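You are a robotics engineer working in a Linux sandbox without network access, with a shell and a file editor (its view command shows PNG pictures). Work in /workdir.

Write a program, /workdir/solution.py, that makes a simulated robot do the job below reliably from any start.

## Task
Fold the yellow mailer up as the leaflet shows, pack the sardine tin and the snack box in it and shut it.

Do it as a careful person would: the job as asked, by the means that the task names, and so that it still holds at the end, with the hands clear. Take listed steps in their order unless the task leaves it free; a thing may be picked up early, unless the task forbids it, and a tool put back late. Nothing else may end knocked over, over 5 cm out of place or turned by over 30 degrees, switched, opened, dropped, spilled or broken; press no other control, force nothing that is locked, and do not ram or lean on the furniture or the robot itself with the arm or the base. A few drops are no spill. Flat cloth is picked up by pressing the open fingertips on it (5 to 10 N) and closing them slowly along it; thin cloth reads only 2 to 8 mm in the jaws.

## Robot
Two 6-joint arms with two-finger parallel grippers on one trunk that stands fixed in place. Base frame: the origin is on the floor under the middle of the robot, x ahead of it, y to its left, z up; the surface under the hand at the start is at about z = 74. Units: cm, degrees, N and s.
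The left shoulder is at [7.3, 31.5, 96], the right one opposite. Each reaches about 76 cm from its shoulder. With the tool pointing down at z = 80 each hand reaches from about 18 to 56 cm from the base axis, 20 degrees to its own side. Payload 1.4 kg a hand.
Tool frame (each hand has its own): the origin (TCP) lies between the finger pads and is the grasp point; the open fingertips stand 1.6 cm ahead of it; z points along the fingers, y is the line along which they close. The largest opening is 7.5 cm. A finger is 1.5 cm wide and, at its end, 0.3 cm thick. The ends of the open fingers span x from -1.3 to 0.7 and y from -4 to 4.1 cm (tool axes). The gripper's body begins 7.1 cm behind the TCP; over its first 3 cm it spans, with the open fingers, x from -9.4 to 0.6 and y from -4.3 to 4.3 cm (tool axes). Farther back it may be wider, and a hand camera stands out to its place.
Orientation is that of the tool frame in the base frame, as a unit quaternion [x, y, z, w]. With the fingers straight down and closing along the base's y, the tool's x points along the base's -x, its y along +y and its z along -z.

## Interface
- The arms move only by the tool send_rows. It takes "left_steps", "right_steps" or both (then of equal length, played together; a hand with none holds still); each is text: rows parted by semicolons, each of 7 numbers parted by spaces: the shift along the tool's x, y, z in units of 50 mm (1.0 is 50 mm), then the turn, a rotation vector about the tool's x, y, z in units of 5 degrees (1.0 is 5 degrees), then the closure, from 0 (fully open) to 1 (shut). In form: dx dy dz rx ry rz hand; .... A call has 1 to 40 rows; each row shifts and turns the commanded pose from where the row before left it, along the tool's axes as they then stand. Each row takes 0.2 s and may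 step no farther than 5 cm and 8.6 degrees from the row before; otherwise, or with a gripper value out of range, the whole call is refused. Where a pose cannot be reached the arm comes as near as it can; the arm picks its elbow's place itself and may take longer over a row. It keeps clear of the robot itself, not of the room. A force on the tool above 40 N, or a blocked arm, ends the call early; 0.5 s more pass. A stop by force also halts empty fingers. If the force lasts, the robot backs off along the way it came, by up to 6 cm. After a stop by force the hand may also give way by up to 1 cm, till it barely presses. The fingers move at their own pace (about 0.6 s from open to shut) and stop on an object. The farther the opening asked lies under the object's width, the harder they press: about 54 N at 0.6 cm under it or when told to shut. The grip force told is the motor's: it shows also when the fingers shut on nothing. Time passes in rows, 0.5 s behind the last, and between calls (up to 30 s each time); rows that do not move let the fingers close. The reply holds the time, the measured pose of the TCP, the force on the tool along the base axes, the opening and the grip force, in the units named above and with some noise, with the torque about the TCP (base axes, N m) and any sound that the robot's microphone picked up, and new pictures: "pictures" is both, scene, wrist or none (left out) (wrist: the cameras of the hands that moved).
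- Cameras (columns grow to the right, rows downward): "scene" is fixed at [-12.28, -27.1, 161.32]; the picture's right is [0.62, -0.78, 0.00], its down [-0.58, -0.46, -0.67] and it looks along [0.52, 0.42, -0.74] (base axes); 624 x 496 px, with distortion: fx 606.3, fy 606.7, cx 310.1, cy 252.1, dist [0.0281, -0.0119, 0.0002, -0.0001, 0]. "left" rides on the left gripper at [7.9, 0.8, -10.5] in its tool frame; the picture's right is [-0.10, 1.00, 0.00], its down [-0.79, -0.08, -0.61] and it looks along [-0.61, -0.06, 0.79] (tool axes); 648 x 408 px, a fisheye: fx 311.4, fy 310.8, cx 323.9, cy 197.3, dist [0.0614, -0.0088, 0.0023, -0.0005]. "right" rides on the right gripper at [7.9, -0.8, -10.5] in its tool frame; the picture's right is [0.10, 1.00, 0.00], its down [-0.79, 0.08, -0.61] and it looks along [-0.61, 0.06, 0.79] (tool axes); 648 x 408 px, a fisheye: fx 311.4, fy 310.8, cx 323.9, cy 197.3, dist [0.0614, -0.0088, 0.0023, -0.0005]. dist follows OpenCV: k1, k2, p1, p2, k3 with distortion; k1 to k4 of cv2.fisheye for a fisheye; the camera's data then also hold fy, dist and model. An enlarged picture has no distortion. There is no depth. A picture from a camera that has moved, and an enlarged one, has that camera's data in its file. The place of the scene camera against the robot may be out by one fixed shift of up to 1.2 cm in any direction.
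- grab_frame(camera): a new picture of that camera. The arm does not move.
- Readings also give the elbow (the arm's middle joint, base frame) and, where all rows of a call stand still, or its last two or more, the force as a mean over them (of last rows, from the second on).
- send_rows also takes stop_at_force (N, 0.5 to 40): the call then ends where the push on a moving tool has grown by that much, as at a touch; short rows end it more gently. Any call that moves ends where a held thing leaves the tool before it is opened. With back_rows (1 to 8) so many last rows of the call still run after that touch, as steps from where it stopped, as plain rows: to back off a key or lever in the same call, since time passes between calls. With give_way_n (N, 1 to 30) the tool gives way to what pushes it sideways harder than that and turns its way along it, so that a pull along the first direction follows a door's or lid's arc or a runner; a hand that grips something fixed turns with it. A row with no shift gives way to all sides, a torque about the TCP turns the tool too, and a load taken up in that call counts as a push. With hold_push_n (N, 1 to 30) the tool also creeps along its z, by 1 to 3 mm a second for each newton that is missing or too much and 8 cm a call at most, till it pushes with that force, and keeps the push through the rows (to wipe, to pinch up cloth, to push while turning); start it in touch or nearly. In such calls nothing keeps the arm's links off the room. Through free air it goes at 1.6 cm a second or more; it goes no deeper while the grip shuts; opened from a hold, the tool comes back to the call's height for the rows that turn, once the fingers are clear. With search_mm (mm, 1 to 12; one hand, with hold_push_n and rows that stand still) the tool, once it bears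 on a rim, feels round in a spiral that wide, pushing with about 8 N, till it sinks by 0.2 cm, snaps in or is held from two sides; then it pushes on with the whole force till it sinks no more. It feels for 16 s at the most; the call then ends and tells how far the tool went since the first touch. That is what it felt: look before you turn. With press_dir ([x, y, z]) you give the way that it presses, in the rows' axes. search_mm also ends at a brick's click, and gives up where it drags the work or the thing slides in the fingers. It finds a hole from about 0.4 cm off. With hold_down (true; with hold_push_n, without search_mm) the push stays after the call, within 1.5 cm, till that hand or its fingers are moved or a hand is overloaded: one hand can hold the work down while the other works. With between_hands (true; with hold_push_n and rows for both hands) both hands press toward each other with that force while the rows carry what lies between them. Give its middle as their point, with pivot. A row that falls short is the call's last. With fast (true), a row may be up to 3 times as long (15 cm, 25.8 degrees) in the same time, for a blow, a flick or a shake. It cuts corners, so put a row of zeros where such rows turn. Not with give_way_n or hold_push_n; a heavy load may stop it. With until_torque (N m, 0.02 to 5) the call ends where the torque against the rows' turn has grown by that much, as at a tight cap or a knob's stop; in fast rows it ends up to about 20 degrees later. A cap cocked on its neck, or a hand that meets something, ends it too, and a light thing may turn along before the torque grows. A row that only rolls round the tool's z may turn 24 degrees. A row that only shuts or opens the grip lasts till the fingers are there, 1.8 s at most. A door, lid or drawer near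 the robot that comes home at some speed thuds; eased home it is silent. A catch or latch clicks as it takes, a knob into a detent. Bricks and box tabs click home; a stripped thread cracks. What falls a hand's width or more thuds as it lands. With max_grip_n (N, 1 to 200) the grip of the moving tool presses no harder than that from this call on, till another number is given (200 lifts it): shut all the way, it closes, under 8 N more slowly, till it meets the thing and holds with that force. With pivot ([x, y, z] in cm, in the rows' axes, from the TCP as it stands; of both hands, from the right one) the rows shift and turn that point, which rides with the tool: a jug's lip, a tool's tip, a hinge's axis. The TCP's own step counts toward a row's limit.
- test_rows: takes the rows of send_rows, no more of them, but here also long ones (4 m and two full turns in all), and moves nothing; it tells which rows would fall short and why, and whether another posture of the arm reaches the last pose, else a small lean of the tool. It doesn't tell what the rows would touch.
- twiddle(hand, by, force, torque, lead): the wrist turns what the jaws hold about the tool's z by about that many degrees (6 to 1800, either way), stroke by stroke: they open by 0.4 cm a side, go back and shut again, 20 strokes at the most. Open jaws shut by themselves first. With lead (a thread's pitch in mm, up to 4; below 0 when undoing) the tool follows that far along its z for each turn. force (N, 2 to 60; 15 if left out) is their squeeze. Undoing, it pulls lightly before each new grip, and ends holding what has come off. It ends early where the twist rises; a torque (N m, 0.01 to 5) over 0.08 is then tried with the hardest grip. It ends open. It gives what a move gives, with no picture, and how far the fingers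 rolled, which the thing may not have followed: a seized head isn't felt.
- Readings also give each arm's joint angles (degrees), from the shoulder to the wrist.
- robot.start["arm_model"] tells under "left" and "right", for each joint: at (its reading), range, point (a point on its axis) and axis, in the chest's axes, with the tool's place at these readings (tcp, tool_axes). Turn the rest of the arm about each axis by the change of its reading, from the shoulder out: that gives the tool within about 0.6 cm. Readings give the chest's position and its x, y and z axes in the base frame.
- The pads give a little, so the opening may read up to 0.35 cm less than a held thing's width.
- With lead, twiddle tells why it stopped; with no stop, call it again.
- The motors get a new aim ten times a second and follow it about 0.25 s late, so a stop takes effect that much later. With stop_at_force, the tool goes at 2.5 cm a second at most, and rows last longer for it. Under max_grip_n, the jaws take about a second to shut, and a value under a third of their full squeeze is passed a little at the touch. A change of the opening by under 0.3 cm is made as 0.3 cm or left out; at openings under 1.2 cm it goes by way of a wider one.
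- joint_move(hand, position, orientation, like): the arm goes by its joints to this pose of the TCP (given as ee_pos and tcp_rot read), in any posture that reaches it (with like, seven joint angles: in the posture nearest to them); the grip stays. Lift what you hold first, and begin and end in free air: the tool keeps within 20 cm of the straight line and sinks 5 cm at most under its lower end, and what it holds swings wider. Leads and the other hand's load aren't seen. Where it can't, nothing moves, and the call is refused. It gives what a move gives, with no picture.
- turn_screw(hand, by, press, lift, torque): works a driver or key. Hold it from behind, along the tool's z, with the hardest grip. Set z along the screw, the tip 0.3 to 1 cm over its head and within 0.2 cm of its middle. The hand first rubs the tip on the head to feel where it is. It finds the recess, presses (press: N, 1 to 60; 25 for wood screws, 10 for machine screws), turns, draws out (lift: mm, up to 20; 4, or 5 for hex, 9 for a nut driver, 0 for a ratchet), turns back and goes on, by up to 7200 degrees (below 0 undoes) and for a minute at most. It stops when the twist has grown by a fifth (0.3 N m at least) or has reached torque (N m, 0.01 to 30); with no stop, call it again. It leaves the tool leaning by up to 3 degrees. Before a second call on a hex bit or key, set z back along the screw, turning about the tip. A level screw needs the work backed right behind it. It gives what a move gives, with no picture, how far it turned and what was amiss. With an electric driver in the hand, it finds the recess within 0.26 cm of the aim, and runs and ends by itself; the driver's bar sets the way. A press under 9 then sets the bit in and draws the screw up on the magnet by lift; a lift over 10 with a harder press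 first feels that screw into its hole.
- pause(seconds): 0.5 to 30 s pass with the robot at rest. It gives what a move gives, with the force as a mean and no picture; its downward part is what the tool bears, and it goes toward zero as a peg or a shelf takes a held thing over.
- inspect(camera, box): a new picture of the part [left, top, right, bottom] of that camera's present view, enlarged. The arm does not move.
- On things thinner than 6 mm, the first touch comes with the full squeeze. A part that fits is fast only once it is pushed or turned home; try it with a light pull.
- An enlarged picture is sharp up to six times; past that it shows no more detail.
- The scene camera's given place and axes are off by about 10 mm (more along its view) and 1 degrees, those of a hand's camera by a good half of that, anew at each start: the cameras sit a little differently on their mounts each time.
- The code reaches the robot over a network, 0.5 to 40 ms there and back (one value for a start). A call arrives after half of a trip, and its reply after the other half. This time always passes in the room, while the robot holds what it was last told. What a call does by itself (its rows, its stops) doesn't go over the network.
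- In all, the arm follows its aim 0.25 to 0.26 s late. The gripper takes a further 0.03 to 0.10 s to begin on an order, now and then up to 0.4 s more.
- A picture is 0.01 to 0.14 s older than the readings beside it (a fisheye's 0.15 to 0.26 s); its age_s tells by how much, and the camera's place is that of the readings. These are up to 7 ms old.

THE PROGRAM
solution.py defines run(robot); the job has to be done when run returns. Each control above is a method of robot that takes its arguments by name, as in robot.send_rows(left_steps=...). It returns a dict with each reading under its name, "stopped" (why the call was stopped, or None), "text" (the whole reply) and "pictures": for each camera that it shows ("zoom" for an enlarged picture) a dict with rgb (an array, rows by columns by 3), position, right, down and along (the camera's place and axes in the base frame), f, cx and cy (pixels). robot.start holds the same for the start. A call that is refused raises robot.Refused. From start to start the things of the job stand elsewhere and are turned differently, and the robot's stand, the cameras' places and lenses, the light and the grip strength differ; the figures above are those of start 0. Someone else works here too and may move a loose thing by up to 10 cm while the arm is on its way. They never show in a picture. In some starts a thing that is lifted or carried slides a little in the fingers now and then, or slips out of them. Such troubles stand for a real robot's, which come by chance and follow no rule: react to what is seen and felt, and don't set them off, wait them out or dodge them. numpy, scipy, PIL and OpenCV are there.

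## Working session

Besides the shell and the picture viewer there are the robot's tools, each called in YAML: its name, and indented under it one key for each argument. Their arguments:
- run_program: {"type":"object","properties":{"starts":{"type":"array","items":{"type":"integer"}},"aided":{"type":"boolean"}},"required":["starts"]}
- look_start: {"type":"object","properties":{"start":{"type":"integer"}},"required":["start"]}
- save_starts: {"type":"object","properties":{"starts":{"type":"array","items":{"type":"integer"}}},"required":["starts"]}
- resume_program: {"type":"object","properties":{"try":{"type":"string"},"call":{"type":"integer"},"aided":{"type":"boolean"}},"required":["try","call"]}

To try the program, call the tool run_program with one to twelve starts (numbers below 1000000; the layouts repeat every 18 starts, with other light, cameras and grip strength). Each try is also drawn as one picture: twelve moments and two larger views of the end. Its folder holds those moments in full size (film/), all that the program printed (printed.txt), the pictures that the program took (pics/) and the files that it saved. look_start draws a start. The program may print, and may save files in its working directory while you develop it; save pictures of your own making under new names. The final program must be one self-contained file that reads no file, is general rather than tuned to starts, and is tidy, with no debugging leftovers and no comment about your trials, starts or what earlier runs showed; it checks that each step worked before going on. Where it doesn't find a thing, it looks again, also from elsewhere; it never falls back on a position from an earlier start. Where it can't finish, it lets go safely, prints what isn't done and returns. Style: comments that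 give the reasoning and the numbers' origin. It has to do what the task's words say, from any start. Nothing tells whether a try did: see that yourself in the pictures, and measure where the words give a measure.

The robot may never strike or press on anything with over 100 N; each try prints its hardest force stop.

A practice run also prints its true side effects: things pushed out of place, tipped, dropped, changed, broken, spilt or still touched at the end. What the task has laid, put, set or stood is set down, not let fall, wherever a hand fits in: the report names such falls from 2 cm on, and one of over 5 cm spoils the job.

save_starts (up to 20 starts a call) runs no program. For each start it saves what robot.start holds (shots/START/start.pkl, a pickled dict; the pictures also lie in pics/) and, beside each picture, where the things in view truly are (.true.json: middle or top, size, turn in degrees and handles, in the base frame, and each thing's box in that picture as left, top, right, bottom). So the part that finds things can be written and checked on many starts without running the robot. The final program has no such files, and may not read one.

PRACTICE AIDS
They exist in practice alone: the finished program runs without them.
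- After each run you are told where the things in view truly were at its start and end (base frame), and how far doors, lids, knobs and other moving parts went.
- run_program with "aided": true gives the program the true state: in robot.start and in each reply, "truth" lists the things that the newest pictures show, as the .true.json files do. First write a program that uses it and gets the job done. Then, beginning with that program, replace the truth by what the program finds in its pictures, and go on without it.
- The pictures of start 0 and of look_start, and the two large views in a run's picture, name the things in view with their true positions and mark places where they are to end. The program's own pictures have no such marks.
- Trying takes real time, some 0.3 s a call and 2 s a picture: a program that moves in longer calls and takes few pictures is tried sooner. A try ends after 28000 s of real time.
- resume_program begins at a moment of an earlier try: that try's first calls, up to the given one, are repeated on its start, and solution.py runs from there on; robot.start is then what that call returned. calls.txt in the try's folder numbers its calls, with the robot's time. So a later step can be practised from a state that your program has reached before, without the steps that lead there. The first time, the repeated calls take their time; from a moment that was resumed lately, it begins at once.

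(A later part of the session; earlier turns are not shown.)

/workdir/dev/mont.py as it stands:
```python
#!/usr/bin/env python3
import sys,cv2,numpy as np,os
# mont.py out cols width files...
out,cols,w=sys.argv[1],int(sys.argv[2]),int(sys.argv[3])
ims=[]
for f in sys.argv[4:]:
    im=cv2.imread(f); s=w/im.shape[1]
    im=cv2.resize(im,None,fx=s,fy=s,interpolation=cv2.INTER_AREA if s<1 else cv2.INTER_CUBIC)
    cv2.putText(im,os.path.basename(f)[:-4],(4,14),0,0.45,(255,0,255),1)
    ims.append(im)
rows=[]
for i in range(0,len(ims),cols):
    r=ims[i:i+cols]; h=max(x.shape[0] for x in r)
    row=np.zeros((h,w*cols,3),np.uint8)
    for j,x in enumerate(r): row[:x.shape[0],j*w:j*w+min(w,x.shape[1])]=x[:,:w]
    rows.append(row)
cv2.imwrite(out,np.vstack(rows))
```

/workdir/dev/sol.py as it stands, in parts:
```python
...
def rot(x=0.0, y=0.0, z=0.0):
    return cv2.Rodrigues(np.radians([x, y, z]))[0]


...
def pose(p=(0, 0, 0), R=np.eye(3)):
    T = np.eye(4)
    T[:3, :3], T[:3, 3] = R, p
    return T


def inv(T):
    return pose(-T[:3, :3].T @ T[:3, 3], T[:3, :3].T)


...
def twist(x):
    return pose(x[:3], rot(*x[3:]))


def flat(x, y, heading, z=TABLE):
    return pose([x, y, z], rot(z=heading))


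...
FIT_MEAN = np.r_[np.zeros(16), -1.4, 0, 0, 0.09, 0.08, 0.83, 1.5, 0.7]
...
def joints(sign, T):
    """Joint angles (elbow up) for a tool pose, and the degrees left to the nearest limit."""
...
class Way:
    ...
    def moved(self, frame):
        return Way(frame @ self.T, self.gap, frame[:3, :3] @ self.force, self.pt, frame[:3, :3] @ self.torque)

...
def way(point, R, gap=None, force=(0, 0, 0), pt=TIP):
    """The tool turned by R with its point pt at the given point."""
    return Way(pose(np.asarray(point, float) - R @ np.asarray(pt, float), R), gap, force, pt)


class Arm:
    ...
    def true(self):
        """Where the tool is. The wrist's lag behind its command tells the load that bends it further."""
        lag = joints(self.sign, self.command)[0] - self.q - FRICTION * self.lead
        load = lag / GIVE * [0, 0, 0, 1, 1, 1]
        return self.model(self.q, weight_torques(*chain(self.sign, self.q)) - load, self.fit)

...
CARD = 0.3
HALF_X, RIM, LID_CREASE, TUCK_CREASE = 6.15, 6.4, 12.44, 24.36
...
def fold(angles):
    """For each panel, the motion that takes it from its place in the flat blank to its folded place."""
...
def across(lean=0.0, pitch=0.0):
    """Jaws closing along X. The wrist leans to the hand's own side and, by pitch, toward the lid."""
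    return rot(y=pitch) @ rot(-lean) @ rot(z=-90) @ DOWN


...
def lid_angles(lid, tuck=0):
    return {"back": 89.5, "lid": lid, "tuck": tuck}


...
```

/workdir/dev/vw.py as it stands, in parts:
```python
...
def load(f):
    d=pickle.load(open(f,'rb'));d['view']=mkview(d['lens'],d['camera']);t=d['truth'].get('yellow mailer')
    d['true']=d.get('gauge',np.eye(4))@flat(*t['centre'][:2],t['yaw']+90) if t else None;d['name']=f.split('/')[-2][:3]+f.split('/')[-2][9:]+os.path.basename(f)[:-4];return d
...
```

```bash
cd /workdir && dev/lg 75 23 0 190 | cut -c1-170; ls runs/075_start23 | grep -v pkl | head -40
```

```text
SAVED 0 0
#7 look_out:923 t6 L(40.1,37.8,99.0) o7.5 | 
#11 look_out:923 t11 R(40.0,-37.9,98.9)F(-5,1,-2) o7.5 | 
SURVEY [3, 4] rms 0.54 err [-0.84 -0.2 ] 1.4 cpu 1
ROOM {'far': 69, 'left': 29, 'right': -52}
SAVED 1 41
#43 pick:1401 t55 L(-11.7,35.1,10.6)F(-6,-1,-0) o7.5 |  dM(0.0,0.0,0)
#46 pick:1401 t57 L(-9.1,34.7,5.8)F(-5,-2,0) o7.5 |  dM(0.0,0.0,0) sar[44.6, 13.6, 75.0],139
#52 look_out:923 t64 L(-15.0,34.3,24.7)e(0.3,0.1,-0.3)F(-6,-1,-3) o7.5 |  dM(0.0,0.0,0)
#56 pick:1401 t67 L(-17.5,29.2,10.3)e(0.1,0.3,-0.3) o7.5 |  dM(0.0,0.0,0)
#59 pick:1401 t69 L(-14.8,28.6,5.6) o7.5 |  dM(0.0,0.0,0)
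#62 pick:1410 t71 L(-12.9,28.1,4.0) o7.5 |  dM(0.0,0.0,0)
#63 pick:1410 t72 L(-12.8,28.3,4.2) o7.5 |  dM(0.0,0.0,0)
#64 pick:1411 t73 L(-12.1,28.3,0.7) o7.5 |  dM(0.0,0.0,0)
#66 jaws t75 L(-12.0,28.3,0.7) o5.57 |  dM(0.0,0.0,0)
#67 deliver:1429 t80 L(-37.0,51.8,3.0)e(-0.3,-0.2,0.1) o5.57 |  dM(0.0,0.0,0) sar[34.8, 47.0, 77.4],179
#68 deliver:1430 t81 L(-37.0,51.8,3.0)e(-0.3,-0.2,0.1) o5.57 |  dM(0.0,0.0,0)
#69 deliver:1430 t82 L(-36.9,52.0,2.9) o5.57 |  dM(0.0,0.0,0)
#70 deliver:1430 t82 L(-36.6,52.2,2.9) o5.57 |  dM(0.0,0.0,0)
#71 deliver:1431 t83 L(-36.7,51.8,1.2) o5.57 |  dM(0.0,0.0,0) sar[35.0, 46.9, 75.7],179
#72 deliver:1431 t84 L(-36.6,51.8,1.2) o5.57 |  dM(0.0,0.0,0)
#73 deliver:1431 t85 L(-36.7,51.9,1.2) o5.57 |  dM(0.0,0.0,0)
#74 deliver:1432 t86 L(-36.8,52.0,0.5) o5.57 |  dM(0.0,0.0,0)
#75 jaws t87 L(-36.7,52.1,0.3) o6.28 |  dM(0.0,0.0,0)
#76 release:1420 t88 L(-36.5,52.6,8.9)e(0.1,0.5,0.6) o6.28 |  dM(0.0,0.0,0)
SAVED 2 76
#77 slide:1375 t91 R(41.9,5.8,9.2)F(-6,-3,-0) o2.21 |  dM(0.0,0.0,0)
#80 slide:1380 t94 R(42.0,5.6,2.7) o2.21 |  dM(0.0,0.0,0)
#81 slide:1381 t95 R(42.1,5.7,2.5)e(0.1,0.1,0.5)F(-7,-4,8) o2.19 |  dM(0.0,0.0,0)
#82 slide:1382 t98 R(29.4,3.9,3.0)e(1.2,0.3,1.0) o2.16 |  dM(-3.1,-1.0,2) sna[59.6, -31.4, 75.0],61
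#83 slide:1383 t100 R(28.4,3.4,9.0) o2.21 |  dM(-3.1,-1.0,2)
#87 pick:1401 t104 R(30.5,-1.7,10.6)F(-10,-4,-3) o7.47 |  dM(-3.1,-1.0,2)
#90 pick:1401 t106 R(29.8,1.2,5.5)e(-0.3,0.2,-0.2)F(-10,-6,-0) o7.47 |  dM(-3.1,-1.0,2)
#93 pick:1410 t108 R(29.8,3.4,3.9)e(0.0,0.3,-0.2)F(-9,-5,1) o7.47 |  dM(-3.1,-1.0,2)
#94 pick:1410 t109 R(29.7,3.1,3.8) o7.47 |  dM(-3.1,-1.0,2)
#95 pick:1410 t110 R(29.7,3.0,4.0)F(8,5,-1) o7.47 |  dM(-3.1,-1.0,2)
#96 pick:1411 t111 R(29.5,3.8,0.8) o7.47 |  dM(-3.1,-1.0,2)
#97 pick:1411 t112 R(29.5,3.9,0.8)F(-8,-5,1) o7.47 |  dM(-3.1,-1.0,2)
#99 jaws t115 R(29.5,4.0,0.4) o4.97 |  dM(-3.3,-1.0,2)
#100 deliver:1429 t119 R(-4.2,15.5,3.1)e(-0.1,0.4,0.2) o4.97 |  dM(-3.3,-1.0,2) sna[39.4, -1.9, 77.0],-1
#101 deliver:1430 t120 R(-4.2,15.5,3.0)e(-0.1,0.3,0.1) o4.97 |  dM(-3.3,-1.0,2)
#102 deliver:1430 t121 R(-4.2,15.2,2.8) o4.97 |  dM(-3.3,-1.0,2)
#103 deliver:1430 t122 R(-4.0,15.1,2.8) o4.97 |  dM(-3.3,-1.0,2)
#104 deliver:1431 t122 R(-4.1,15.0,1.5) o4.97 |  dM(-3.3,-1.0,2) sna[39.2, -2.4, 75.5],-1
#105 deliver:1431 t123 R(-4.0,14.9,1.4) o4.97 |  dM(-3.3,-1.0,2)
#106 deliver:1431 t124 R(-4.0,15.1,1.5) o4.97 |  dM(-3.3,-1.0,2)
#107 deliver:1432 t125 R(-4.0,14.9,1.2)e(0.1,-0.2,0.8)F(-1,-3,5) o4.97 |  dM(-3.3,-1.0,2)
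#108 jaws t126 R(-4.0,14.8,0.5) o5.98 |  dM(-3.3,-1.0,2)
#109 release:1420 t127 R(-3.8,15.3,8.8)e(0.2,0.1,0.4) o5.98 |  dM(-3.3,-1.0,2)
#111 pick:1401 t133 L(-8.8,11.5,10.4) o7.27 |  dM(-3.3,-1.0,2)
#114 pick:1401 t135 L(-6.1,13.5,5.5)F(-7,2,1) o7.27 |  dM(-3.3,-1.0,2)
#117 pick:1410 t137 L(-4.5,14.9,3.9)F(-5,0,1) o7.27 |  dM(-3.3,-1.0,2)
#118 pick:1410 t138 L(-4.3,15.1,4.1) o7.27 |  dM(-3.3,-1.0,2)
#119 pick:1411 t139 L(-3.8,15.6,0.8) o7.27 |  dM(-3.3,-1.0,2)
#120 pick:1411 t139 L(-3.6,15.5,0.7) o7.27 |  dM(-3.3,-1.0,2)
#122 jaws t142 L(-3.5,15.5,0.7) o4.99 |  dM(-3.3,-1.0,2)
#123 deliver:1429 t148 L(-43.3,60.9,3.0) o4.99 |  dM(-3.3,-1.0,2) sna[34.3, 58.1, 77.9],-1
#124 deliver:1430 t149 L(-43.3,60.9,3.0) o4.99 |  dM(-3.3,-1.0,2)
#125 deliver:1430 t150 L(-43.2,60.9,2.8) o4.99 |  dM(-3.3,-1.0,2)
#126 deliver:1430 t151 L(-43.2,61.0,2.8) o4.99 |  dM(-3.3,-1.0,2)
#127 deliver:1431 t152 L(-43.2,60.9,1.1)F(-0,-7,1) o4.99 |  dM(-3.3,-1.0,2) sna[34.4, 58.1, 76.0],-1
#128 deliver:1431 t152 L(-43.0,60.8,1.2) o4.99 |  dM(-3.3,-1.0,2)
#129 deliver:1431 t153 L(-43.0,60.9,1.1) o4.99 |  dM(-3.3,-1.0,2)
#130 deliver:1432 t154 L(-43.0,60.7,0.2) o4.99 |  dM(-3.3,-1.0,2) sna[34.4, 57.9, 75.0],0
#131 jaws t155 L(-43.0,60.7,0.1)e(0.0,-0.3,-0.2) o5.89 |  dM(-3.3,-1.0,2)
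#132 release:1420 t156 L(-42.9,61.3,8.9)e(0.2,0.3,0.6) o5.89 |  dM(-3.3,-1.0,2)
SAVED 3 132
#134 locate:980 t160 R(5.2,-9.0,20.3) o7.47 |  dM(-3.3,-1.0,2)
  MEASURE err(0.03,0.15,0.0) prior(3.3,0.9,-2) front 0>0.4/0.0 135 0.99 
#138 drag:1005 t167 L(2.8,13.4,8.9)F(-6,2,-1) o0.0 |  dM(-0.0,-0.1,-0)
#139 drag:1005 t168 R(3.0,-13.6,9.0) o0.0 |  dM(-0.0,-0.1,-0)
#140 drag:1006 t170 L(2.6,13.5,0.8)e(-0.4,0.0,-0.2) o0.0 R(3.1,-13.7,0.9) o0.0 |  dM(-0.0,-0.1,-0)
#141 drag:1006 t170 L(2.7,13.4,0.8) o0.0 R(2.9,-13.6,0.9) o0.0 |  dM(-0.0,-0.1,-0)
#142 drag:1006 t171 L(3.0,13.4,1.0)F(-5,1,2) o0.0 R(2.9,-13.5,0.9) o0.0 |  dM(-0.0,-0.1,-0)
#143 drag:1007 t173 L(2.6,13.5,0.2)e(-0.4,-0.0,-0.1)F(0,-0,10) o0.0 R(2.5,-13.8,0.4)e(-0.5,-0.3,0.1)F(-2,-2,18) o0.0 |  dM(-0.0,-0.1,-0)
#144 drag:1018 t174 L(2.6,14.0,0.2)e(-0.4,0.5,-0.1)F(1,-4,10) o0.0 R(6.5,-11.7,1.2)e(3.5,1.8,0.9) o0.0 |  dM(-0.1,0.0,-3)
#145 drag:1018 t175 L(3.0,13.5,0.2)F(3,-4,8) o0.0 R(4.4,-12.8,0.5)e(1.4,0.7,0.2) o0.0 |  dM(-1.1,-0.3,-9)
#146 drag:1018 t177 L(3.0,13.4,0.3)F(5,-5,7) o0.0 R(2.6,-13.4,0.4)e(-0.4,0.1,0.1)F(-4,-2,10) o0.0 |  dM(-1.9,-0.5,-14)
#147 drag:1018 t178 L(3.0,13.4,0.3)F(3,-6,8) o0.0 R(1.2,-13.6,0.4)e(-1.8,-0.1,0.1)F(-5,-2,12) o0.0 |  dM(-2.7,-0.5,-16)
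#148 drag:1018 t179 L(2.9,13.8,0.3)F(3,-5,8) o0.0 R(1.3,-13.3,0.4)e(-1.7,0.2,0.1)F(-6,-2,10) o0.0 |  dM(-2.7,-0.2,-18)
#149 drag:1018 t181 L(3.0,14.0,0.2)e(0.0,0.5,-0.1)F(0,-0,10) o0.0 R(4.2,-13.1,0.3)e(1.2,0.4,0.0)F(-5,-2,6) o0.0 |  dM(-2.4,-0.4,-18)
#150 drag:1018 t183 L(3.2,13.6,0.2)F(2,-3,10) o0.0 R(3.5,-13.6,0.3)e(0.5,-0.1,-0.0)F(-8,-0,7) o0.0 |  dM(-3.1,-0.4,-21)
#151 drag:1018 t184 L(3.0,13.7,0.3)F(2,-3,9) o0.0 R(2.7,-13.5,0.2)F(-5,-1,9) o0.0 |  dM(-3.7,-0.2,-24)
#152 drag:1018 t186 L(3.0,13.6,0.3)F(1,-3,9) o0.0 R(2.4,-13.5,0.2)e(-0.6,-0.0,-0.1)F(-5,-0,8) o0.0 |  dM(-4.3,-0.0,-26)
#153 drag:1018 t187 L(3.0,13.8,0.3)F(4,-4,8) o0.0 R(2.9,-13.2,0.1)e(-0.1,0.3,-0.2)F(-5,0,6) o0.0 |  dM(-4.6,0.3,-28)
#154 drag:1018 t189 L(3.0,13.9,0.3)e(-0.0,0.4,-0.0)F(4,-3,8) o0.0 R(2.9,-13.1,0.1)e(-0.1,0.4,-0.2)F(-7,2,7) o0.0 |  dM(-5.1,0.6,-30)
#155 drag:1019 t190 L(3.2,14.1,0.3)e(0.2,0.6,0.0)F(0,3,4) o0.0 R(3.0,-13.2,0.3) o0.0 |  dM(-5.1,0.6,-30)
#156 drag:1020 t191 L(3.4,13.1,9.3)e(0.4,-0.4,0.3) o0.0 R(3.2,-13.5,9.4)e(0.2,0.0,0.4)F(-4,3,0) o0.0 |  dM(-5.1,0.6,-30)
#159 locate:980 t198 R(-9.7,-1.6,20.1) o7.5 |  dM(-5.1,0.6,-30)
  MEASURE err(-0.12,-0.06,-0.9) prior(4.8,2.0,30) front 0>0.6/0.0 172 0.99 
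#163 drag:1005 t204 L(2.8,13.3,9.0) o0.0 |  dM(0.1,0.1,1)
#164 drag:1005 t206 R(3.0,-13.5,8.8) o0.0 |  dM(0.1,0.1,1)
#165 drag:1006 t208 L(2.8,13.5,0.9) o0.0 R(3.0,-13.3,0.8) o0.0 |  dM(0.1,0.1,1)
#166 drag:1006 t208 L(2.9,13.5,0.8) o0.0 R(2.7,-13.3,0.7)e(-0.3,0.2,-0.3) o0.0 |  dM(0.1,0.1,1)
#167 drag:1006 t209 L(2.9,13.6,0.9) o0.0 R(3.1,-13.4,1.0)F(5,-2,-1) o0.0 |  dM(0.1,0.1,1)
#168 drag:1007 t211 L(2.5,14.2,0.2)e(-0.5,0.7,-0.1)F(-2,0,11) o0.0 R(2.3,-13.5,0.3)e(-0.7,-0.0,-0.0)F(1,1,11) o0.0 |  dM(0.1,0.1,1)
#169 drag:1018 t212 L(2.5,14.3,0.2)e(-0.5,0.8,-0.1)F(1,-4,9) o0.0 R(4.0,-13.3,0.2)e(1.0,0.2,-0.1)F(-7,1,3) o0.0 |  dM(0.2,0.1,-1)
#170 drag:1018 t213 L(2.8,13.9,0.3)e(-0.2,0.4,-0.0)F(2,-3,10) o0.0 R(4.2,-14.0,0.2)e(1.2,-0.5,-0.1)F(-5,1,6) o0.0 |  dM(-0.8,0.0,-6)
#171 drag:1018 t215 L(2.8,14.0,0.3)e(-0.2,0.5,-0.0)F(1,-3,8) o0.0 R(3.0,-14.0,0.1)e(0.0,-0.5,-0.2)F(-7,1,7) o0.0 |  dM(-1.5,0.3,-10)
#172 drag:1018 t216 L(2.8,14.0,0.3)e(-0.2,0.5,0.0)F(2,-1,10) o0.0 R(2.7,-13.9,0.1)e(-0.3,-0.4,-0.2)F(-5,-0,8) o0.0 |  dM(-2.2,0.4,-12)
#173 drag:1019 t217 L(2.9,14.1,0.4)e(-0.1,0.6,0.1) o0.0 R(2.4,-13.9,0.3)e(-0.6,-0.4,0.0) o0.0 |  dM(-2.2,0.4,-12)
#174 drag:1020 t218 L(3.1,13.5,9.0) o0.0 R(3.0,-13.9,9.3)e(-0.0,-0.4,0.3)F(6,-5,-1) o0.0 |  dM(-2.2,0.4,-12)
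#177 locate:980 t225 R(-9.7,-1.5,20.1) o7.5 |  dM(-2.2,0.4,-12)
  MEASURE err(-0.13,-0.15,-0.7) prior(2.2,0.0,12) front 1>0.8/0.0 183 0.98 
#181 drag:1005 t230 L(2.9,13.7,8.5)e(-0.1,0.2,-0.5) o0.0 |  dM(0.1,0.1,1)
#182 drag:1005 t233 R(3.2,-13.4,8.8)F(-7,2,-0) o0.0 |  dM(0.1,0.1,1)
#183 drag:1006 t234 L(2.9,13.9,0.9)e(-0.1,0.4,-0.1) o0.0 R(3.1,-13.4,0.9)F(-5,1,1) o0.0 |  dM(0.1,0.1,1)
#184 drag:1006 t235 L(2.9,13.6,0.8) o0.0 R(3.1,-13.4,0.9) o0.0 |  dM(0.1,0.1,1)
#185 drag:1006 t235 L(2.9,13.6,0.9) o0.0 R(2.7,-13.3,0.5)e(-0.3,0.2,-0.5)F(-4,3,-1) o0.0 |  dM(0.1,0.1,1)
#186 drag:1007 t237 L(2.7,14.2,0.2)e(-0.3,0.7,-0.1)F(-0,0,14) o0.0 R(2.3,-13.1,0.1)e(-0.7,0.4,-0.2)F(-2,2,9) o0.0 |  dM(0.1,0.1,1)
#187 drag:1018 t238 L(2.6,14.0,0.3)e(-0.4,0.5,0.0)F(2,-5,9) o0.0 R(4.9,-13.6,0.3)e(1.9,-0.1,0.0) o0.0 |  dM(-0.0,0.1,-1)
#188 drag:1018 t240 L(2.9,13.7,0.3)F(2,-1,10) o0.0 R(3.2,-14.0,0.1)e(0.2,-0.5,-0.2)F(-3,-1,6) o0.0 |  dM(-1.0,0.1,-7)
#189 drag:1019 t241 L(3.1,13.8,0.4)e(0.1,0.3,0.1) o0.0 R(2.5,-13.8,0.3)e(-0.5,-0.3,0.0) o0.0 |  dM(-1.0,0.1,-7)
#190 drag:1020 t242 L(3.1,13.4,9.2) o0.0 R(3.2,-14.0,9.3)e(0.2,-0.5,0.3)F(6,-3,0) o0.0 |  dM(-1.0,0.1,-7)
0.state
1.state
10.state
11.state
12.state
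13.state
14.state
15.state
16.state
17.state
2.state
3.state
4.state
5.state
6.state
7.state
8.state
9.state
calls.txt
film
film.png
log.txt
pics
printed.txt
solution.py
```

View /workdir/runs/075_start23/film.png

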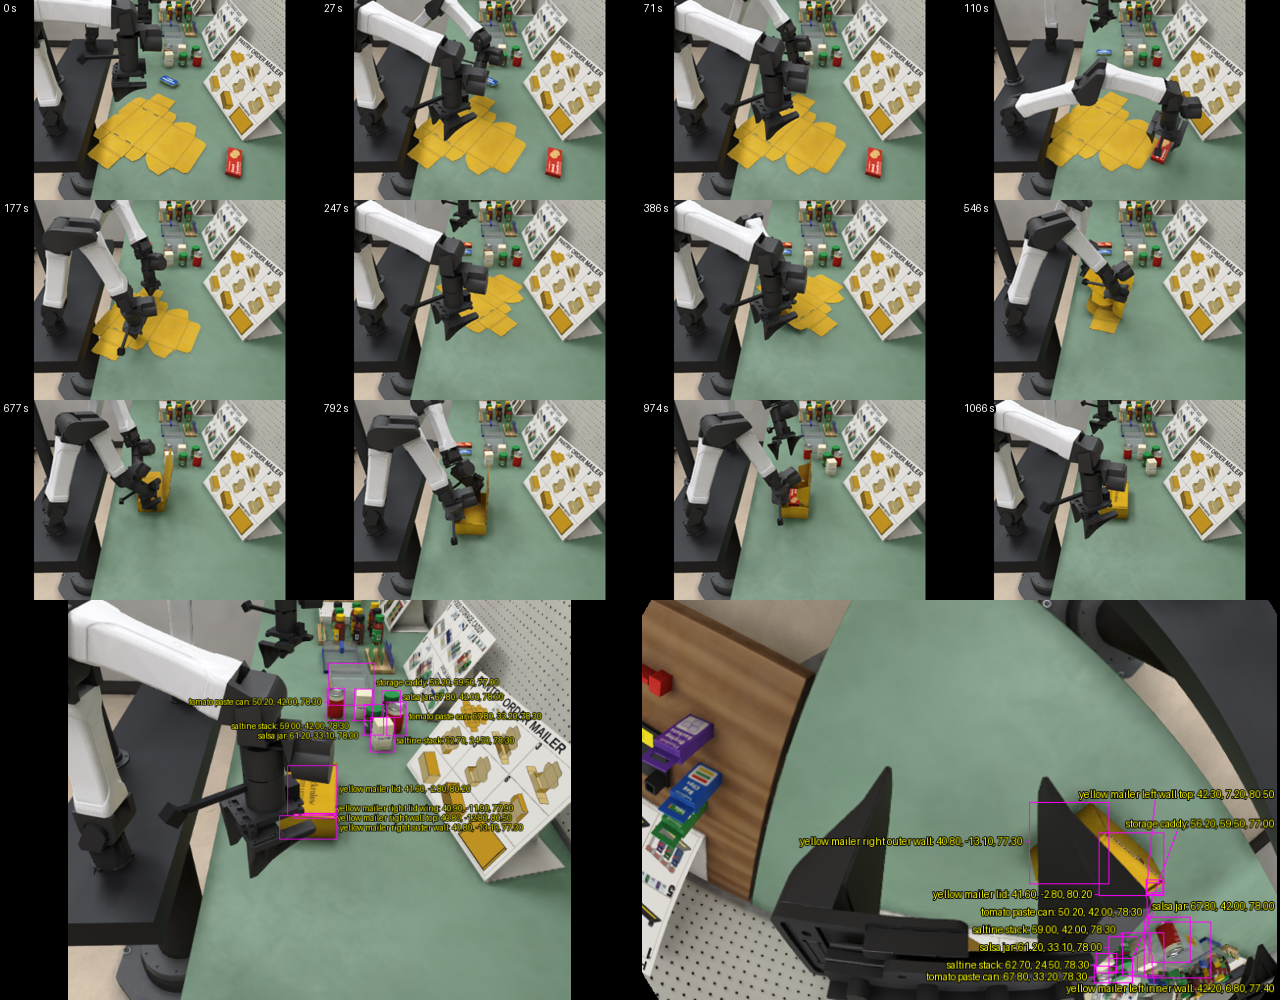

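```bash
cd /workdir && ls runs/075_start23/film runs/075_start23/pics | head -120 | tr '\n' ' '; cat runs/075_start23/printed.txt | tail -20; python3 -c "
import json
for t in json.load(open('shots/5/pics/000_scene.true.json')): print(str(t)[:220])" 2>&1 | grep -v 'yellow mailer ' | head -40; ls shots/5/pics
```

```text
runs/075_start23/film: 00_0s.png 01_27s.png 02_71s.png 03_110s.png 04_177s.png 05_247s.png 06_386s.png 07_546s.png 08_677s.png 09_792s.png 10_974s.png 11_1066s.png  runs/075_start23/pics: 000_left.json 000_left.png 000_right.json 000_right.png 000_scene.json 000_scene.png 001_scene.json 001_scene.png 003_left.json 003_left.png 005_right.json 005_right.png 010_left.json 010_left.png 015_right.json 015_right.png 017_scene.json 017_scene.png 020_left.json 020_left.png 024_left.json 024_left.png 028_left.json 028_left.png 031_left.json 031_left.png 036_right.json 036_right.png 040_right.json 040_right.png 044_right.json 044_right.png 047_right.json 047_right.png 054_left.json 054_left.png 057_left.json 057_left.png 061_left.json 061_left.png 064_left.json 064_left.png 065_scene.json 065_scene.png 068_left.json 068_left.png 071_left.json 071_left.png 093_right.json 093_right.png 100_right.json 100_right.png 105_right.json 105_right.png 108_right.json 108_right.png 133_left.json 133_left.png 136_left.json 136_left.png 159_right.json 159_right.png 188_right.json 188_right.png 208_right.json 208_right.png 226_right.json 226_right.png 230_left.json 230_left.png 233_left.json 233_left.png 237_left.json 237_left.png 240_left.json 240_left.png 243_left.json 243_left.png 246_left.json 246_left.png 251_right.json 251_right.png 254_right.json 254_right.png 257_right.json 257_right.png 261_right.json 261_right.png 264_right.json 264_right.png 267_right.json 267_right.png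 271_right.json 271_right.png 287_right.json 287_right.png 305_right.json 305_right.png 322_right.json 322_right.png 327_right.json 327_right.png 348_right.json 348_right.png 365_right.json Trying to lock the right wall: the right wall doesn't fold double.
time_s
things
000_left.json
000_left.png
000_left.true.json
000_right.json
000_right.png
000_right.true.json
000_scene.json
000_scene.png
000_scene.true.json
```

```bash
cd /workdir && cat > /tmp/a.py <<'E'
import glob,pickle,cv2,numpy as np
last={}
for f in sorted(glob.glob('/workdir/runs/075_start23/v*.pkl')):
    d=pickle.load(open(f,'rb'))
    for n,t in d['truth'].items():
        if 'salt' in n or 'salsa' in n or 'tomato' in n:
            c=tuple(np.round(t['centre'],1))
            if last.get(n)!=c: print(f[-10:],n,c,t.get('size'))
            last[n]=c
E
dev/py /tmp/a.py | tail -40; dev/lg 75 23 541 700 | cut -c1-150 | grep -v 'reach\|jaws' | awk 'NR%1==0' | head -130
```

```text
v003_l.pkl tomato paste can (np.float64(50.2), np.float64(42.0), np.float64(78.3)) [5.2, 5.2, 8.6]
v003_l.pkl saltine stack (np.float64(59.0), np.float64(42.0), np.float64(78.3)) [4.9, 4.9, 8.6]
v009_l.pkl salsa jar (np.float64(59.0), np.float64(33.2), np.float64(78.0)) [5.2, 5.2, 8.0]
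v045_l.pkl saltine stack (np.float64(50.2), np.float64(33.2), np.float64(78.3)) [4.9, 4.9, 8.6]
v051_l.pkl saltine stack (np.float64(59.0), np.float64(42.0), np.float64(78.3)) [4.9, 4.9, 8.6]
v054_l.pkl saltine stack (np.float64(50.2), np.float64(33.2), np.float64(78.3)) [4.9, 4.9, 8.6]
v079_r.pkl saltine stack (np.float64(59.0), np.float64(42.0), np.float64(78.3)) [4.9, 4.9, 8.6]
v079_r.pkl salsa jar (np.float64(67.8), np.float64(42.0), np.float64(78.0)) [5.2, 5.2, 8.0]
v085_r.pkl salsa jar (np.float64(59.0), np.float64(33.2), np.float64(78.0)) [5.2, 5.2, 8.0]
v136_r.pkl saltine stack (np.float64(50.2), np.float64(33.2), np.float64(78.3)) [4.9, 4.9, 8.6]
v199_l.pkl saltine stack (np.float64(59.0), np.float64(42.0), np.float64(78.3)) [4.9, 4.9, 8.6]
v208_l.pkl saltine stack (np.float64(50.2), np.float64(33.2), np.float64(78.3)) [4.9, 4.9, 8.6]
v218_r.pkl saltine stack (np.float64(59.0), np.float64(42.0), np.float64(78.3)) [4.9, 4.9, 8.6]
v221_r.pkl saltine stack (np.float64(50.2), np.float64(33.2), np.float64(78.3)) [4.9, 4.9, 8.6]
v336_r.pkl saltine stack (np.float64(59.0), np.float64(42.0), np.float64(78.3)) [4.9, 4.9, 8.6]
v480_r.pkl saltine stack (np.float64(50.2), np.float64(33.2), np.float64(78.3)) [4.9, 4.9, 8.6]
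v556_l.pkl saltine stack (np.float64(59.0), np.float64(42.0), np.float64(78.3)) [4.9, 4.9, 8.6]
v559_l.pkl salsa jar (np.float64(67.8), np.float64(42.0), np.float64(78.0)) [5.2, 5.2, 8.0]
v581_l.pkl salsa jar (np.float64(59.0), np.float64(33.2), np.float64(78.0)) [5.2, 5.2, 8.0]
v649_r.pkl saltine stack (np.float64(50.2), np.float64(33.2), np.float64(78.3)) [4.9, 4.9, 8.6]
#541 roll_side:1237 t799 L(-2.1,26.9,13.9) o3.01 | BW89 FW90 rW5 dM(0.2,-0.2,2)t1
SAVED 11 541
#542 carry:1074 t800 R(-6.4,-4.8,2.8)e(-0.5,-0.2,-0.1) o0.21 | BW89 FW90 rW5 dM(-0.3,-0.4,1)t1
#543 carry:1076 t802 R(-6.4,-4.8,2.7)e(-0.5,-0.2,-0.2) o0.21 | BW89 FW90 dM(-0.3,-0.6,1)t1
#544 carry:1077 t803 R(-6.2,-4.7,2.5) o0.21 | BW89 FW90 dM(-0.1,-0.4,1)
#545 carry:1077 t804 R(-6.1,-4.7,2.5) o0.21 | BW89 FW90 dM(-0.0,-0.3,1)
#546 let_go:1066 t804 R(-5.9,-4.6,2.5) o0.21 | BW89 FW90 dM(0.1,-0.2,1)
#548 let_go:1070 t807 R(-6.0,-12.0,11.7) o2.81 | FW90 rW5 dM(0.1,-0.2,1)
#550 locate:980 t810 L(-5.1,8.3,20.1)e(-0.0,-0.3,-0.2) o7.47 | BW89 FW90 rW5 dM(0.1,-0.2,1)
  MEASURE err(-0.18,0.02,-0.6) prior(-0.1,0.2,-1) lid 0>0.6/-0.0 132 0.66 
#554 pick:1401 t816 L(-12.2,50.3,10.1)e(-0.1,-0.0,-0.4) o7.47 | rW5 dM(0.2,-0.0,1)
#557 pick:1401 t818 L(-8.5,50.6,5.4) o7.47 | rW5 dM(0.2,-0.0,1)
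#560 pick:1410 t820 L(-6.4,50.5,3.9) o7.47 | rW5 dM(0.2,-0.0,1)
#561 pick:1410 t821 L(-6.7,50.5,3.9) o7.47 | rW5 dM(0.2,-0.0,1)
#562 pick:1410 t821 L(-6.8,50.5,4.0) o7.47 | rW5 dM(0.2,-0.0,1)
#563 pick:1411 t822 L(-5.8,50.6,1.0) o7.47 | rW5 dM(0.2,-0.0,1)
#564 pick:1411 t823 L(-5.8,50.5,0.9) o7.47 | rW5 dM(0.2,-0.0,1)
#565 pick:1411 t824 L(-5.6,50.5,0.8) o7.47 | rW5 dM(0.2,-0.0,1)
#568 deliver:1429 t834 L(-0.2,0.4,8.6)e(-0.2,0.4,-0.4) o5.57 | BW89 FW90 dM(0.2,-0.0,1) sar[40.3, -2.9, 82.9],91
#569 deliver:1430 t835 L(-0.2,0.4,8.6)e(-0.2,0.4,-0.4) o5.57 | BW89 FW90 dM(0.2,-0.0,1)
#570 deliver:1430 t836 L(-0.0,0.0,8.8)F(-6,6,-1) o5.57 | BW89 FW90 dM(0.2,-0.0,1)
#571 deliver:1430 t836 L(-0.0,0.0,8.9) o5.57 | BW89 FW90 dM(0.2,-0.0,1)
#572 deliver:1431 t838 L(0.0,0.2,1.7) o5.57 | BW89 FW90 dM(0.2,-0.0,1)t1 sar[40.5, -3.1, 76.0],91
#573 deliver:1431 t839 L(-0.1,0.1,1.5)F(-3,5,-1) o5.57 | BW89 FW90 dM(0.2,-0.0,1)t1
#574 deliver:1431 t839 L(0.1,-0.1,1.7) o5.57 | BW89 FW90 dM(0.2,-0.0,1)t1
#575 deliver:1432 t841 L(-0.1,0.1,1.1)e(-0.1,0.1,0.5) o5.57 | BW89 FW90 dM(0.2,-0.0,1)
#577 release:1420 t843 L(0.3,-0.2,9.2)e(0.3,-0.2,0.6)F(6,-7,0) o6.28 | BW89 FW90 dM(0.2,-0.1,1)
#578 pack:1479 t845 L(-2.3,27.0,13.6)e(-0.3,0.0,-0.4) o3.06 | rW5 dM(0.2,-0.1,1)
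#579 locate:980 t847 L(-5.1,8.5,20.0)e(-0.1,-0.1,-0.3) o7.5 | BW89 FW90 rW5 dM(0.2,-0.1,1)
  MEASURE err(-0.09,0.14,-0.3) prior(-0.2,0.1,-1) lid 1>-0.9/-1.5 137 0.68 
SHOWN 35
SAVED 12 581
#582 locate:980 t849 L(-5.1,8.6,19.9)e(-0.2,-0.1,-0.4) o7.5 | BW89 FW90 rW5 dM(0.1,-0.1,0)
  MEASURE err(-0.06,0.23,-0.4) prior(-0.1,0.1,-0) lid -1>-1.0/-1.5 138 0.68 
#586 pick:1401 t854 L(-11.7,61.5,10.3) o7.5 | FW90 rW5 dM(0.1,-0.2,0)
#589 pick:1401 t857 L(-9.3,61.4,5.4) o7.5 | rW5 dM(0.1,-0.2,0)
#592 pick:1410 t859 L(-6.9,61.5,4.0)F(3,5,-1) o7.5 | rW5 dM(0.1,-0.2,0)
#593 pick:1410 t860 L(-7.1,61.2,3.8) o7.5 | rW5 dM(0.1,-0.2,0)
#594 pick:1410 t860 L(-7.2,61.3,3.9) o7.5 | rW5 dM(0.1,-0.2,0)
#595 pick:1411 t862 L(-6.5,61.2,1.0) o7.5 | rW5 dM(0.1,-0.2,0)
#596 pick:1411 t862 L(-6.3,61.3,0.7) o7.5 | rW5 dM(0.1,-0.2,0)
#599 deliver:1429 t873 L(-0.2,0.1,8.8)F(-3,4,-1) o4.99 | BW89 FW90 dM(0.1,-0.2,0) sna[40.4, -3.2, 83.1],-90
#600 deliver:1430 t874 L(-0.1,0.1,8.8) o4.99 | BW89 FW90 dM(0.1,-0.2,0)
#601 deliver:1430 t874 L(-0.0,0.0,9.0) o4.99 | BW89 FW90 dM(0.1,-0.2,0)
#602 deliver:1431 t876 L(0.3,-0.0,3.9) o4.99 | BW89 FW90 L-3 dM(0.1,-0.2,0) sna[40.9, -3.4, 78.2],-90
#603 deliver:1431 t876 L(0.0,0.2,3.4)F(4,-6,-1) o4.99 | BW89 FW90 L-3 dM(0.1,-0.2,0)
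#604 deliver:1431 t877 L(-0.1,0.2,3.2)e(-0.1,0.2,-0.5)F(4,-3,-1) o4.99 | BW89 FW90 L-2 dM(0.2,-0.2,0)
#605 deliver:1432 t878 L(-0.3,0.2,3.0)e(-0.3,0.2,0.4) o4.99 | BW89 FW90 L-2 dM(0.2,-0.2,0) sna[40.4, -3.0, 77.4],-90
#607 release:1420 t881 L(0.2,-0.3,11.3)e(0.2,-0.3,0.7)F(4,-3,-1) o5.89 | BW89 FW90 rW5 dM(0.2,-0.2,0)
#608 pack:1479 t883 L(-1.9,26.9,14.1) o2.99 |  dM(0.2,-0.2,0)
#609 locate:980 t884 L(-4.9,8.5,19.8)e(0.0,-0.1,-0.4)F(-5,4,-2) o7.5 | BW89 FW90 rW5 dM(0.2,-0.2,0)
  MEASURE err(-0.23,0.16,-0.4) prior(-0.2,0.2,-0) lid -1>-0.9/-1.3 135 0.66 
SHOWN 41
SAVED 13 611
#612 locate:980 t887 L(-4.8,8.6,19.9)e(0.1,-0.1,-0.4) o7.5 | BW89 FW90 rW5 dM(0.2,-0.2,0)
  MEASURE err(-0.28,0.10,-0.5) prior(-0.2,0.2,-0) 134 0.65 
#615 take_hold:1056 t890 L(-6.5,4.2,8.2)e(-0.4,0.0,-0.4) o2.99 | BW89 FW90 dM(0.3,-0.1,1)
#616 take_hold:1057 t891 L(-6.2,4.3,2.4) o2.99 | BW89 FW90 dM(0.3,-0.1,1)
#617 take_hold:1057 t892 L(-6.3,4.3,2.3) o2.99 | BW89 FW90 dM(0.3,-0.1,1)
#618 take_hold:1057 t893 L(-6.2,4.1,2.5) o2.99 | BW89 FW90 dM(0.3,-0.1,1)
#621 carry:1074 t895 L(-6.3,4.5,2.8)e(-0.2,0.3,-0.1) o0.21 | BW89 FW90 dM(-0.2,0.2,1)t1
#622 carry:1076 t897 L(-6.4,4.4,2.7)e(-0.3,0.2,-0.2)F(4,-2,-4) o0.21 | BW89 FW90 dM(-0.4,-0.1,0)t1 sar[40.8, 2.1, 75.4],91 sna[40.6, 2.3, 77.4],-90
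#623 carry:1077 t898 L(-6.4,4.4,2.5) o0.21 | BW89 FW90 dM(-0.3,0.0,0)
#624 carry:1077 t898 L(-6.4,4.3,2.5) o0.21 | BW89 FW90 dM(-0.3,-0.1,0)
#625 carry:1077 t899 L(-6.1,4.2,2.5) o0.21 | BW89 FW90 dM(-0.0,-0.1,0)
#626 locate:980 t901 R(-5.5,-8.6,20.3) o7.5 | BW89 FW90 rW5 dM(0.0,-0.0,0)
  MEASURE err(-0.07,-0.04,-0.6) prior(-0.0,0.0,-0) lid -1>-0.3/-1.0 106 0.65 
#629 fold_wing:1263 t905 R(1.9,-21.9,12.0)F(-5,3,2) o5.04 | BW89 FW90 rW5 dM(0.1,-0.1,1)
#630 fold_wing:1265 t907 R(8.0,-17.0,11.7)F(-8,2,0) o5.04 | BW89 FW90 rW5 dM(0.1,-0.1,1)
#631 fold_wing:1265 t907 R(8.1,-17.2,11.6) o5.04 | BW89 FW90 rW5 dM(0.1,-0.1,1)
#632 fold_wing:1266 t911 R(5.2,-6.1,11.9)e(1.3,-0.1,0.2) o4.16 | FW91 L-4 rW142 dM(0.4,0.4,3)
#633 fold_wing:1267 t912 R(6.4,-5.3,11.5)F(-7,-1,2) o3.17 | BW88 FW90 L-3 rW145 dM(0.5,0.4,3)
#636 fold_wing:1270 t922 R(2.4,-22.0,12.0)e(0.4,0.0,0.0) o4.99 | BW90 FW91 dM(0.4,0.3,2)
#637 fold_wing:1273 t924 R(-1.9,-27.0,14.1) o2.99 | BW90 FW91 dM(0.1,0.0,1)
#638 locate:980 t925 R(-5.3,-8.3,20.4) o7.5 | BW90 FW91 dM(0.1,0.0,1)
  MEASURE err(-0.09,-0.17,-0.3) prior(-0.1,-0.0,-1) right wing 93>93.5/90.7 116 0.66 
SAVED 14 640
#641 let_go:1066 t927 L(-5.9,4.5,2.5) o0.21 | BW90 FW91 dM(0.2,0.2,0)
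#642 let_go:1066 t928 L(-5.9,4.5,2.5) o0.21 | BW90 FW90 dM(0.2,0.2,0)
#643 let_go:1066 t929 L(-5.9,4.5,2.5) o0.21 | BW90 FW90 dM(0.2,0.2,0)
#645 let_go:1070 t931 L(-5.8,11.8,11.8)e(0.3,-0.5,0.3) o2.81 | FW90 dM(0.0,0.0,-0)
#646 hold_for:1088 t933 L(-1.9,27.0,13.8) o3.1 | FW90 dM(0.0,0.0,-0)
#647 locate:980 t934 R(-5.5,-8.2,20.4) o7.5 | FW90 dM(0.0,0.0,-0)
  MEASURE err(-0.14,-0.15,-0.3) prior(-0.0,-0.0,0) 155 0.71 
#650 take_hold:1056 t937 R(-6.3,-4.0,8.5) o2.99 | BW90 FW90 dM(0.1,0.2,0)
#651 take_hold:1057 t938 R(-6.2,-4.1,2.6) o2.99 | BW90 FW90 dM(0.1,0.2,0)
#654 carry:1074 t941 R(-6.3,-4.0,2.7) o0.21 | BW90 FW90 dM(-0.2,0.2,0)
#655 carry:1076 t942 R(-6.4,-4.2,2.7) o0.21 | BW90 FW90 dM(-0.4,0.1,1) sar[40.8, -1.7, 75.3],89 sna[40.7, -1.5, 77.3],-92
#656 carry:1077 t943 R(-6.4,-4.3,2.6) o0.21 | BW90 FW90 dM(-0.3,0.1,1)
#657 carry:1077 t944 R(-6.3,-4.3,2.6) o0.21 | BW90 FW90 dM(-0.3,0.1,1)
#658 carry:1077 t944 R(-6.4,-4.2,2.6) o0.21 | BW90 FW90 dM(-0.3,0.1,0)
#659 locate:980 t946 L(-5.4,8.3,20.0)F(-4,2,-2) o7.47 | BW90 FW90 dM(-0.1,0.3,0)
  MEASURE err(-0.11,0.17,-0.8) prior(0.1,-0.3,-0) lid -0>0.9/-0.9 98 0.64 
#662 fold_wing:1263 t950 L(1.9,22.0,11.8) o4.99 | BW90 FW90 dM(0.2,-0.2,1)
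#663 fold_wing:1265 t952 L(8.2,17.4,13.2)e(0.0,0.2,1.6)F(-2,1,5) o4.99 | BW90 FW90 dM(0.2,-0.2,1)
#664 fold_wing:1265 t952 L(8.3,17.4,13.2)e(0.1,0.2,1.6)F(0,1,11) o4.99 | BW90 FW90 dM(0.1,-0.2,1)
#665 fold_wing:1265 t953 L(8.2,17.4,13.1)e(0.0,0.2,1.5)F(-1,1,13) o4.99 | BW90 FW90 dM(0.1,-0.2,1)
#666 fold_wing:1266 t957 L(5.0,5.7,10.4)e(1.0,-0.3,-1.3) o4.21 | FW90 lW146 L-3 dM(0.5,-0.5,-0)
#667 fold_wing:1267 t958 L(5.8,5.2,9.9)e(-0.5,0.0,-1.7) o3.22 | BW89 FW90 lW143 dM(0.6,-0.5,-0)
#671 fold_wing:1270 t968 L(2.3,21.5,10.4)e(0.3,-0.5,-1.6) o4.97 | BW90 FW90 lW94 dM(0.6,-0.5,-0)
#672 fold_wing:1273 t970 L(-2.2,27.0,13.9)F(5,0,-0) o2.97 | BW90 FW90 dM(0.4,-0.4,0)
#673 locate:980 t972 L(-5.5,8.6,20.2)F(-4,4,-3) o7.5 | BW90 FW90 lW94 dM(0.4,-0.4,0)
  MEASURE err(-0.27,0.15,-1.0) prior(-0.4,0.4,-0) left wing 93>93.6/94.2 116 0.62 
SAVED 15 675
#676 carry:1074 t974 R(-5.8,-4.6,2.6)e(0.2,-0.1,-0.3) o0.21 | BW90 FW90 lW94 dM(0.3,-0.1,1)
#677 carry:1076 t975 R(-6.0,-4.5,2.6) o0.21 | BW90 FW90 lW94 dM(-0.1,0.0,2) sar[41.6, -2.3, 75.3],88
#678 carry:1077 t976 R(-6.1,-4.5,2.5) o0.21 | BW90 FW90 lW94 dM(-0.1,0.0,2)
#679 let_go:1066 t976 R(-6.0,-4.5,2.6) o0.21 | BW90 FW90 lW94 dM(0.1,0.0,2)
#681 let_go:1070 t979 R(-5.5,-12.1,11.5)e(0.6,0.2,0.0) o2.81 | FW90 lW94 dM(0.1,0.1,2)
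#682 place_backstop:1278 t984 R(8.7,-1.2,3.9)e(-0.2,-0.0,0.3) o0.0 | BW90 FW90 lW94 dM(0.1,0.1,2)
#683 place_backstop:1279 t985 R(6.9,-1.2,3.2)F(6,0,-4) o0.0 | BW90 FW90 lW94 dM(0.0,0.2,2)
#684 locate:980 t986 L(-5.6,8.6,20.0)e(-0.1,0.3,-0.2) o7.5 | BW90 FW90 lW94 dM(0.0,0.2,1)
  MEASURE err(-0.34,-0.04,-0.2) prior(-0.0,-0.2,-1) lid 1>2.7/-0.6 tuck 0>0.7/-0.3 147 0.7 
#687 fold_tuck:1290 t992 L(6.2,9.4,24.5) o3.91 | BW90 FW90 lW94 dM(0.3,0.0,0)
#688 fold_tuck:1291 t993 L(6.2,5.2,21.6) o3.91 | BW90 FW90 lW94 dM(0.3,0.0,0)
#689 fold_tuck:1291 t994 L(6.2,5.3,21.3)e(-0.1,0.0,-0.3) o3.91 | BW90 FW90 lW94 dM(0.3,0.0,0)
#690 fold_tuck:1291 t995 L(6.5,5.2,21.5)F(7,0,-1) o3.91 | BW90 FW90 lW94 dM(0.3,0.0,0)
#693 fold_tuck:1295 t1003 L(2.6,5.2,18.9)e(-0.5,-0.1,-0.1) o0.23 | BW90 lW94 L5 T73 dM(0.4,0.1,-1)
#695 fold_tuck:1297 t1009 L(4.0,5.3,20.7) o0.23 | BW90 FW90 lW94 L2 T41 dM(0.4,0.0,0)
#697 fold_tuck:1299 t1011 L(0.5,12.7,24.5) o3.04 | BW90 FW90 lW94 L2 dM(0.4,0.0,0)
SAVED 16 697
#698 tuck_in:1327 t1016 L(5.3,-3.0,23.0)F(-2,4,-2) o7.5 | BW90 FW90 L2 T40 dM(0.4,0.0,0)
#699 tuck_in:1328 t1017 L(4.0,-3.0,21.4)e(-0.1,-0.0,-0.5) o7.5 | BW90 FW90 L2 T40 dM(0.4,0.0,0)
#700 tuck_in:1328 t1018 L(4.0,-2.9,21.6)F(-3,3,-4) o7.5 | BW90 FW90 L2 T40 dM(0.4,0.0,0)
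```

```bash
cd /workdir && python3 -c "
import json
for t in json.load(open('shots/5/pics/000_scene.true.json'))['things']: 
    if not t['name'].startswith('yellow mailer '): print(t['name'],t.get('centre'),t.get('size'))"; python3 dev/mont.py /tmp/v.png 2 624 runs/075_start23/film/09_792s.png runs/075_start23/film/10_974s.png
```

```text
yellow mailer [33.3, -17.0, 74.1] [20.6, 12.3, 0.3]
sardine tin [49.4, 14.5, 75.0] [10.4, 5.6, 2.0]
snack box [70.7, -37.0, 75.0] [11.5, 5.2, 2.0]
tomato paste can [50.2, 42.0, 78.3] [5.2, 5.2, 8.6]
saltine stack [50.2, 33.2, 78.3] [4.9, 4.9, 8.6]
saltine stack [59.0, 42.0, 78.3] [4.9, 4.9, 8.6]
```

```bash
cd /workdir
cat > /tmp/a.py <<'E'
from vw import *
def grip(L,T,phi,flip,u=3.3,y=6.5):
    w=way([TUCK_CREASE+u,y,CARD/2],rot(y=90)@across(90-phi)@rot(z=flip),0)
    return w.moved(fold(lid_angles(L,T))['tuck'])
seat=pose([6,30,92])@twist(FIT_MEAN[12:18])@pose([-6,-30,-92])
states=[(0,0),(0,40),(-8,80),(-15,100),(0,100),(-25,70),(20,60),(40,60),(54,42),(54,62)]
print(states)
for bx in [(41,-2.5,-4),(41,-2.5,10),(41,-2.5,-20),(41,-10,-4),(41,-10,-20),(41,5,-4),(45,-2.5,-4)]:
  print(bx)
  for flip in (180,0):
    for phi in (-20,-10,0,10,20,35):
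        m=[joints(1,inv(seat)@flat(*bx)@grip(L,T,phi,flip).T)[1] for L,T in states]
        if sum(x>3 for x in m)>=7: print('  ',flip,phi,np.round(m).astype(int))
E
dev/py /tmp/a.py
```

```text
[(0, 0), (0, 40), (-8, 80), (-15, 100), (0, 100), (-25, 70), (20, 60), (40, 60), (54, 42), (54, 62)]
(41, -2.5, -4)
(41, -2.5, 10)
(41, -2.5, -20)
(41, -10, -4)
(41, -10, -20)
   180 10 [  5   8   8   8   8   8   8   0  -2 -22]
(41, 5, -4)
(45, -2.5, -4)
   180 20 [ 12  17  23  24   6  18  20 -12 -15 -33]
   0 0 [  4   5   5   5   5   4   5 -11 -18 -20]
```

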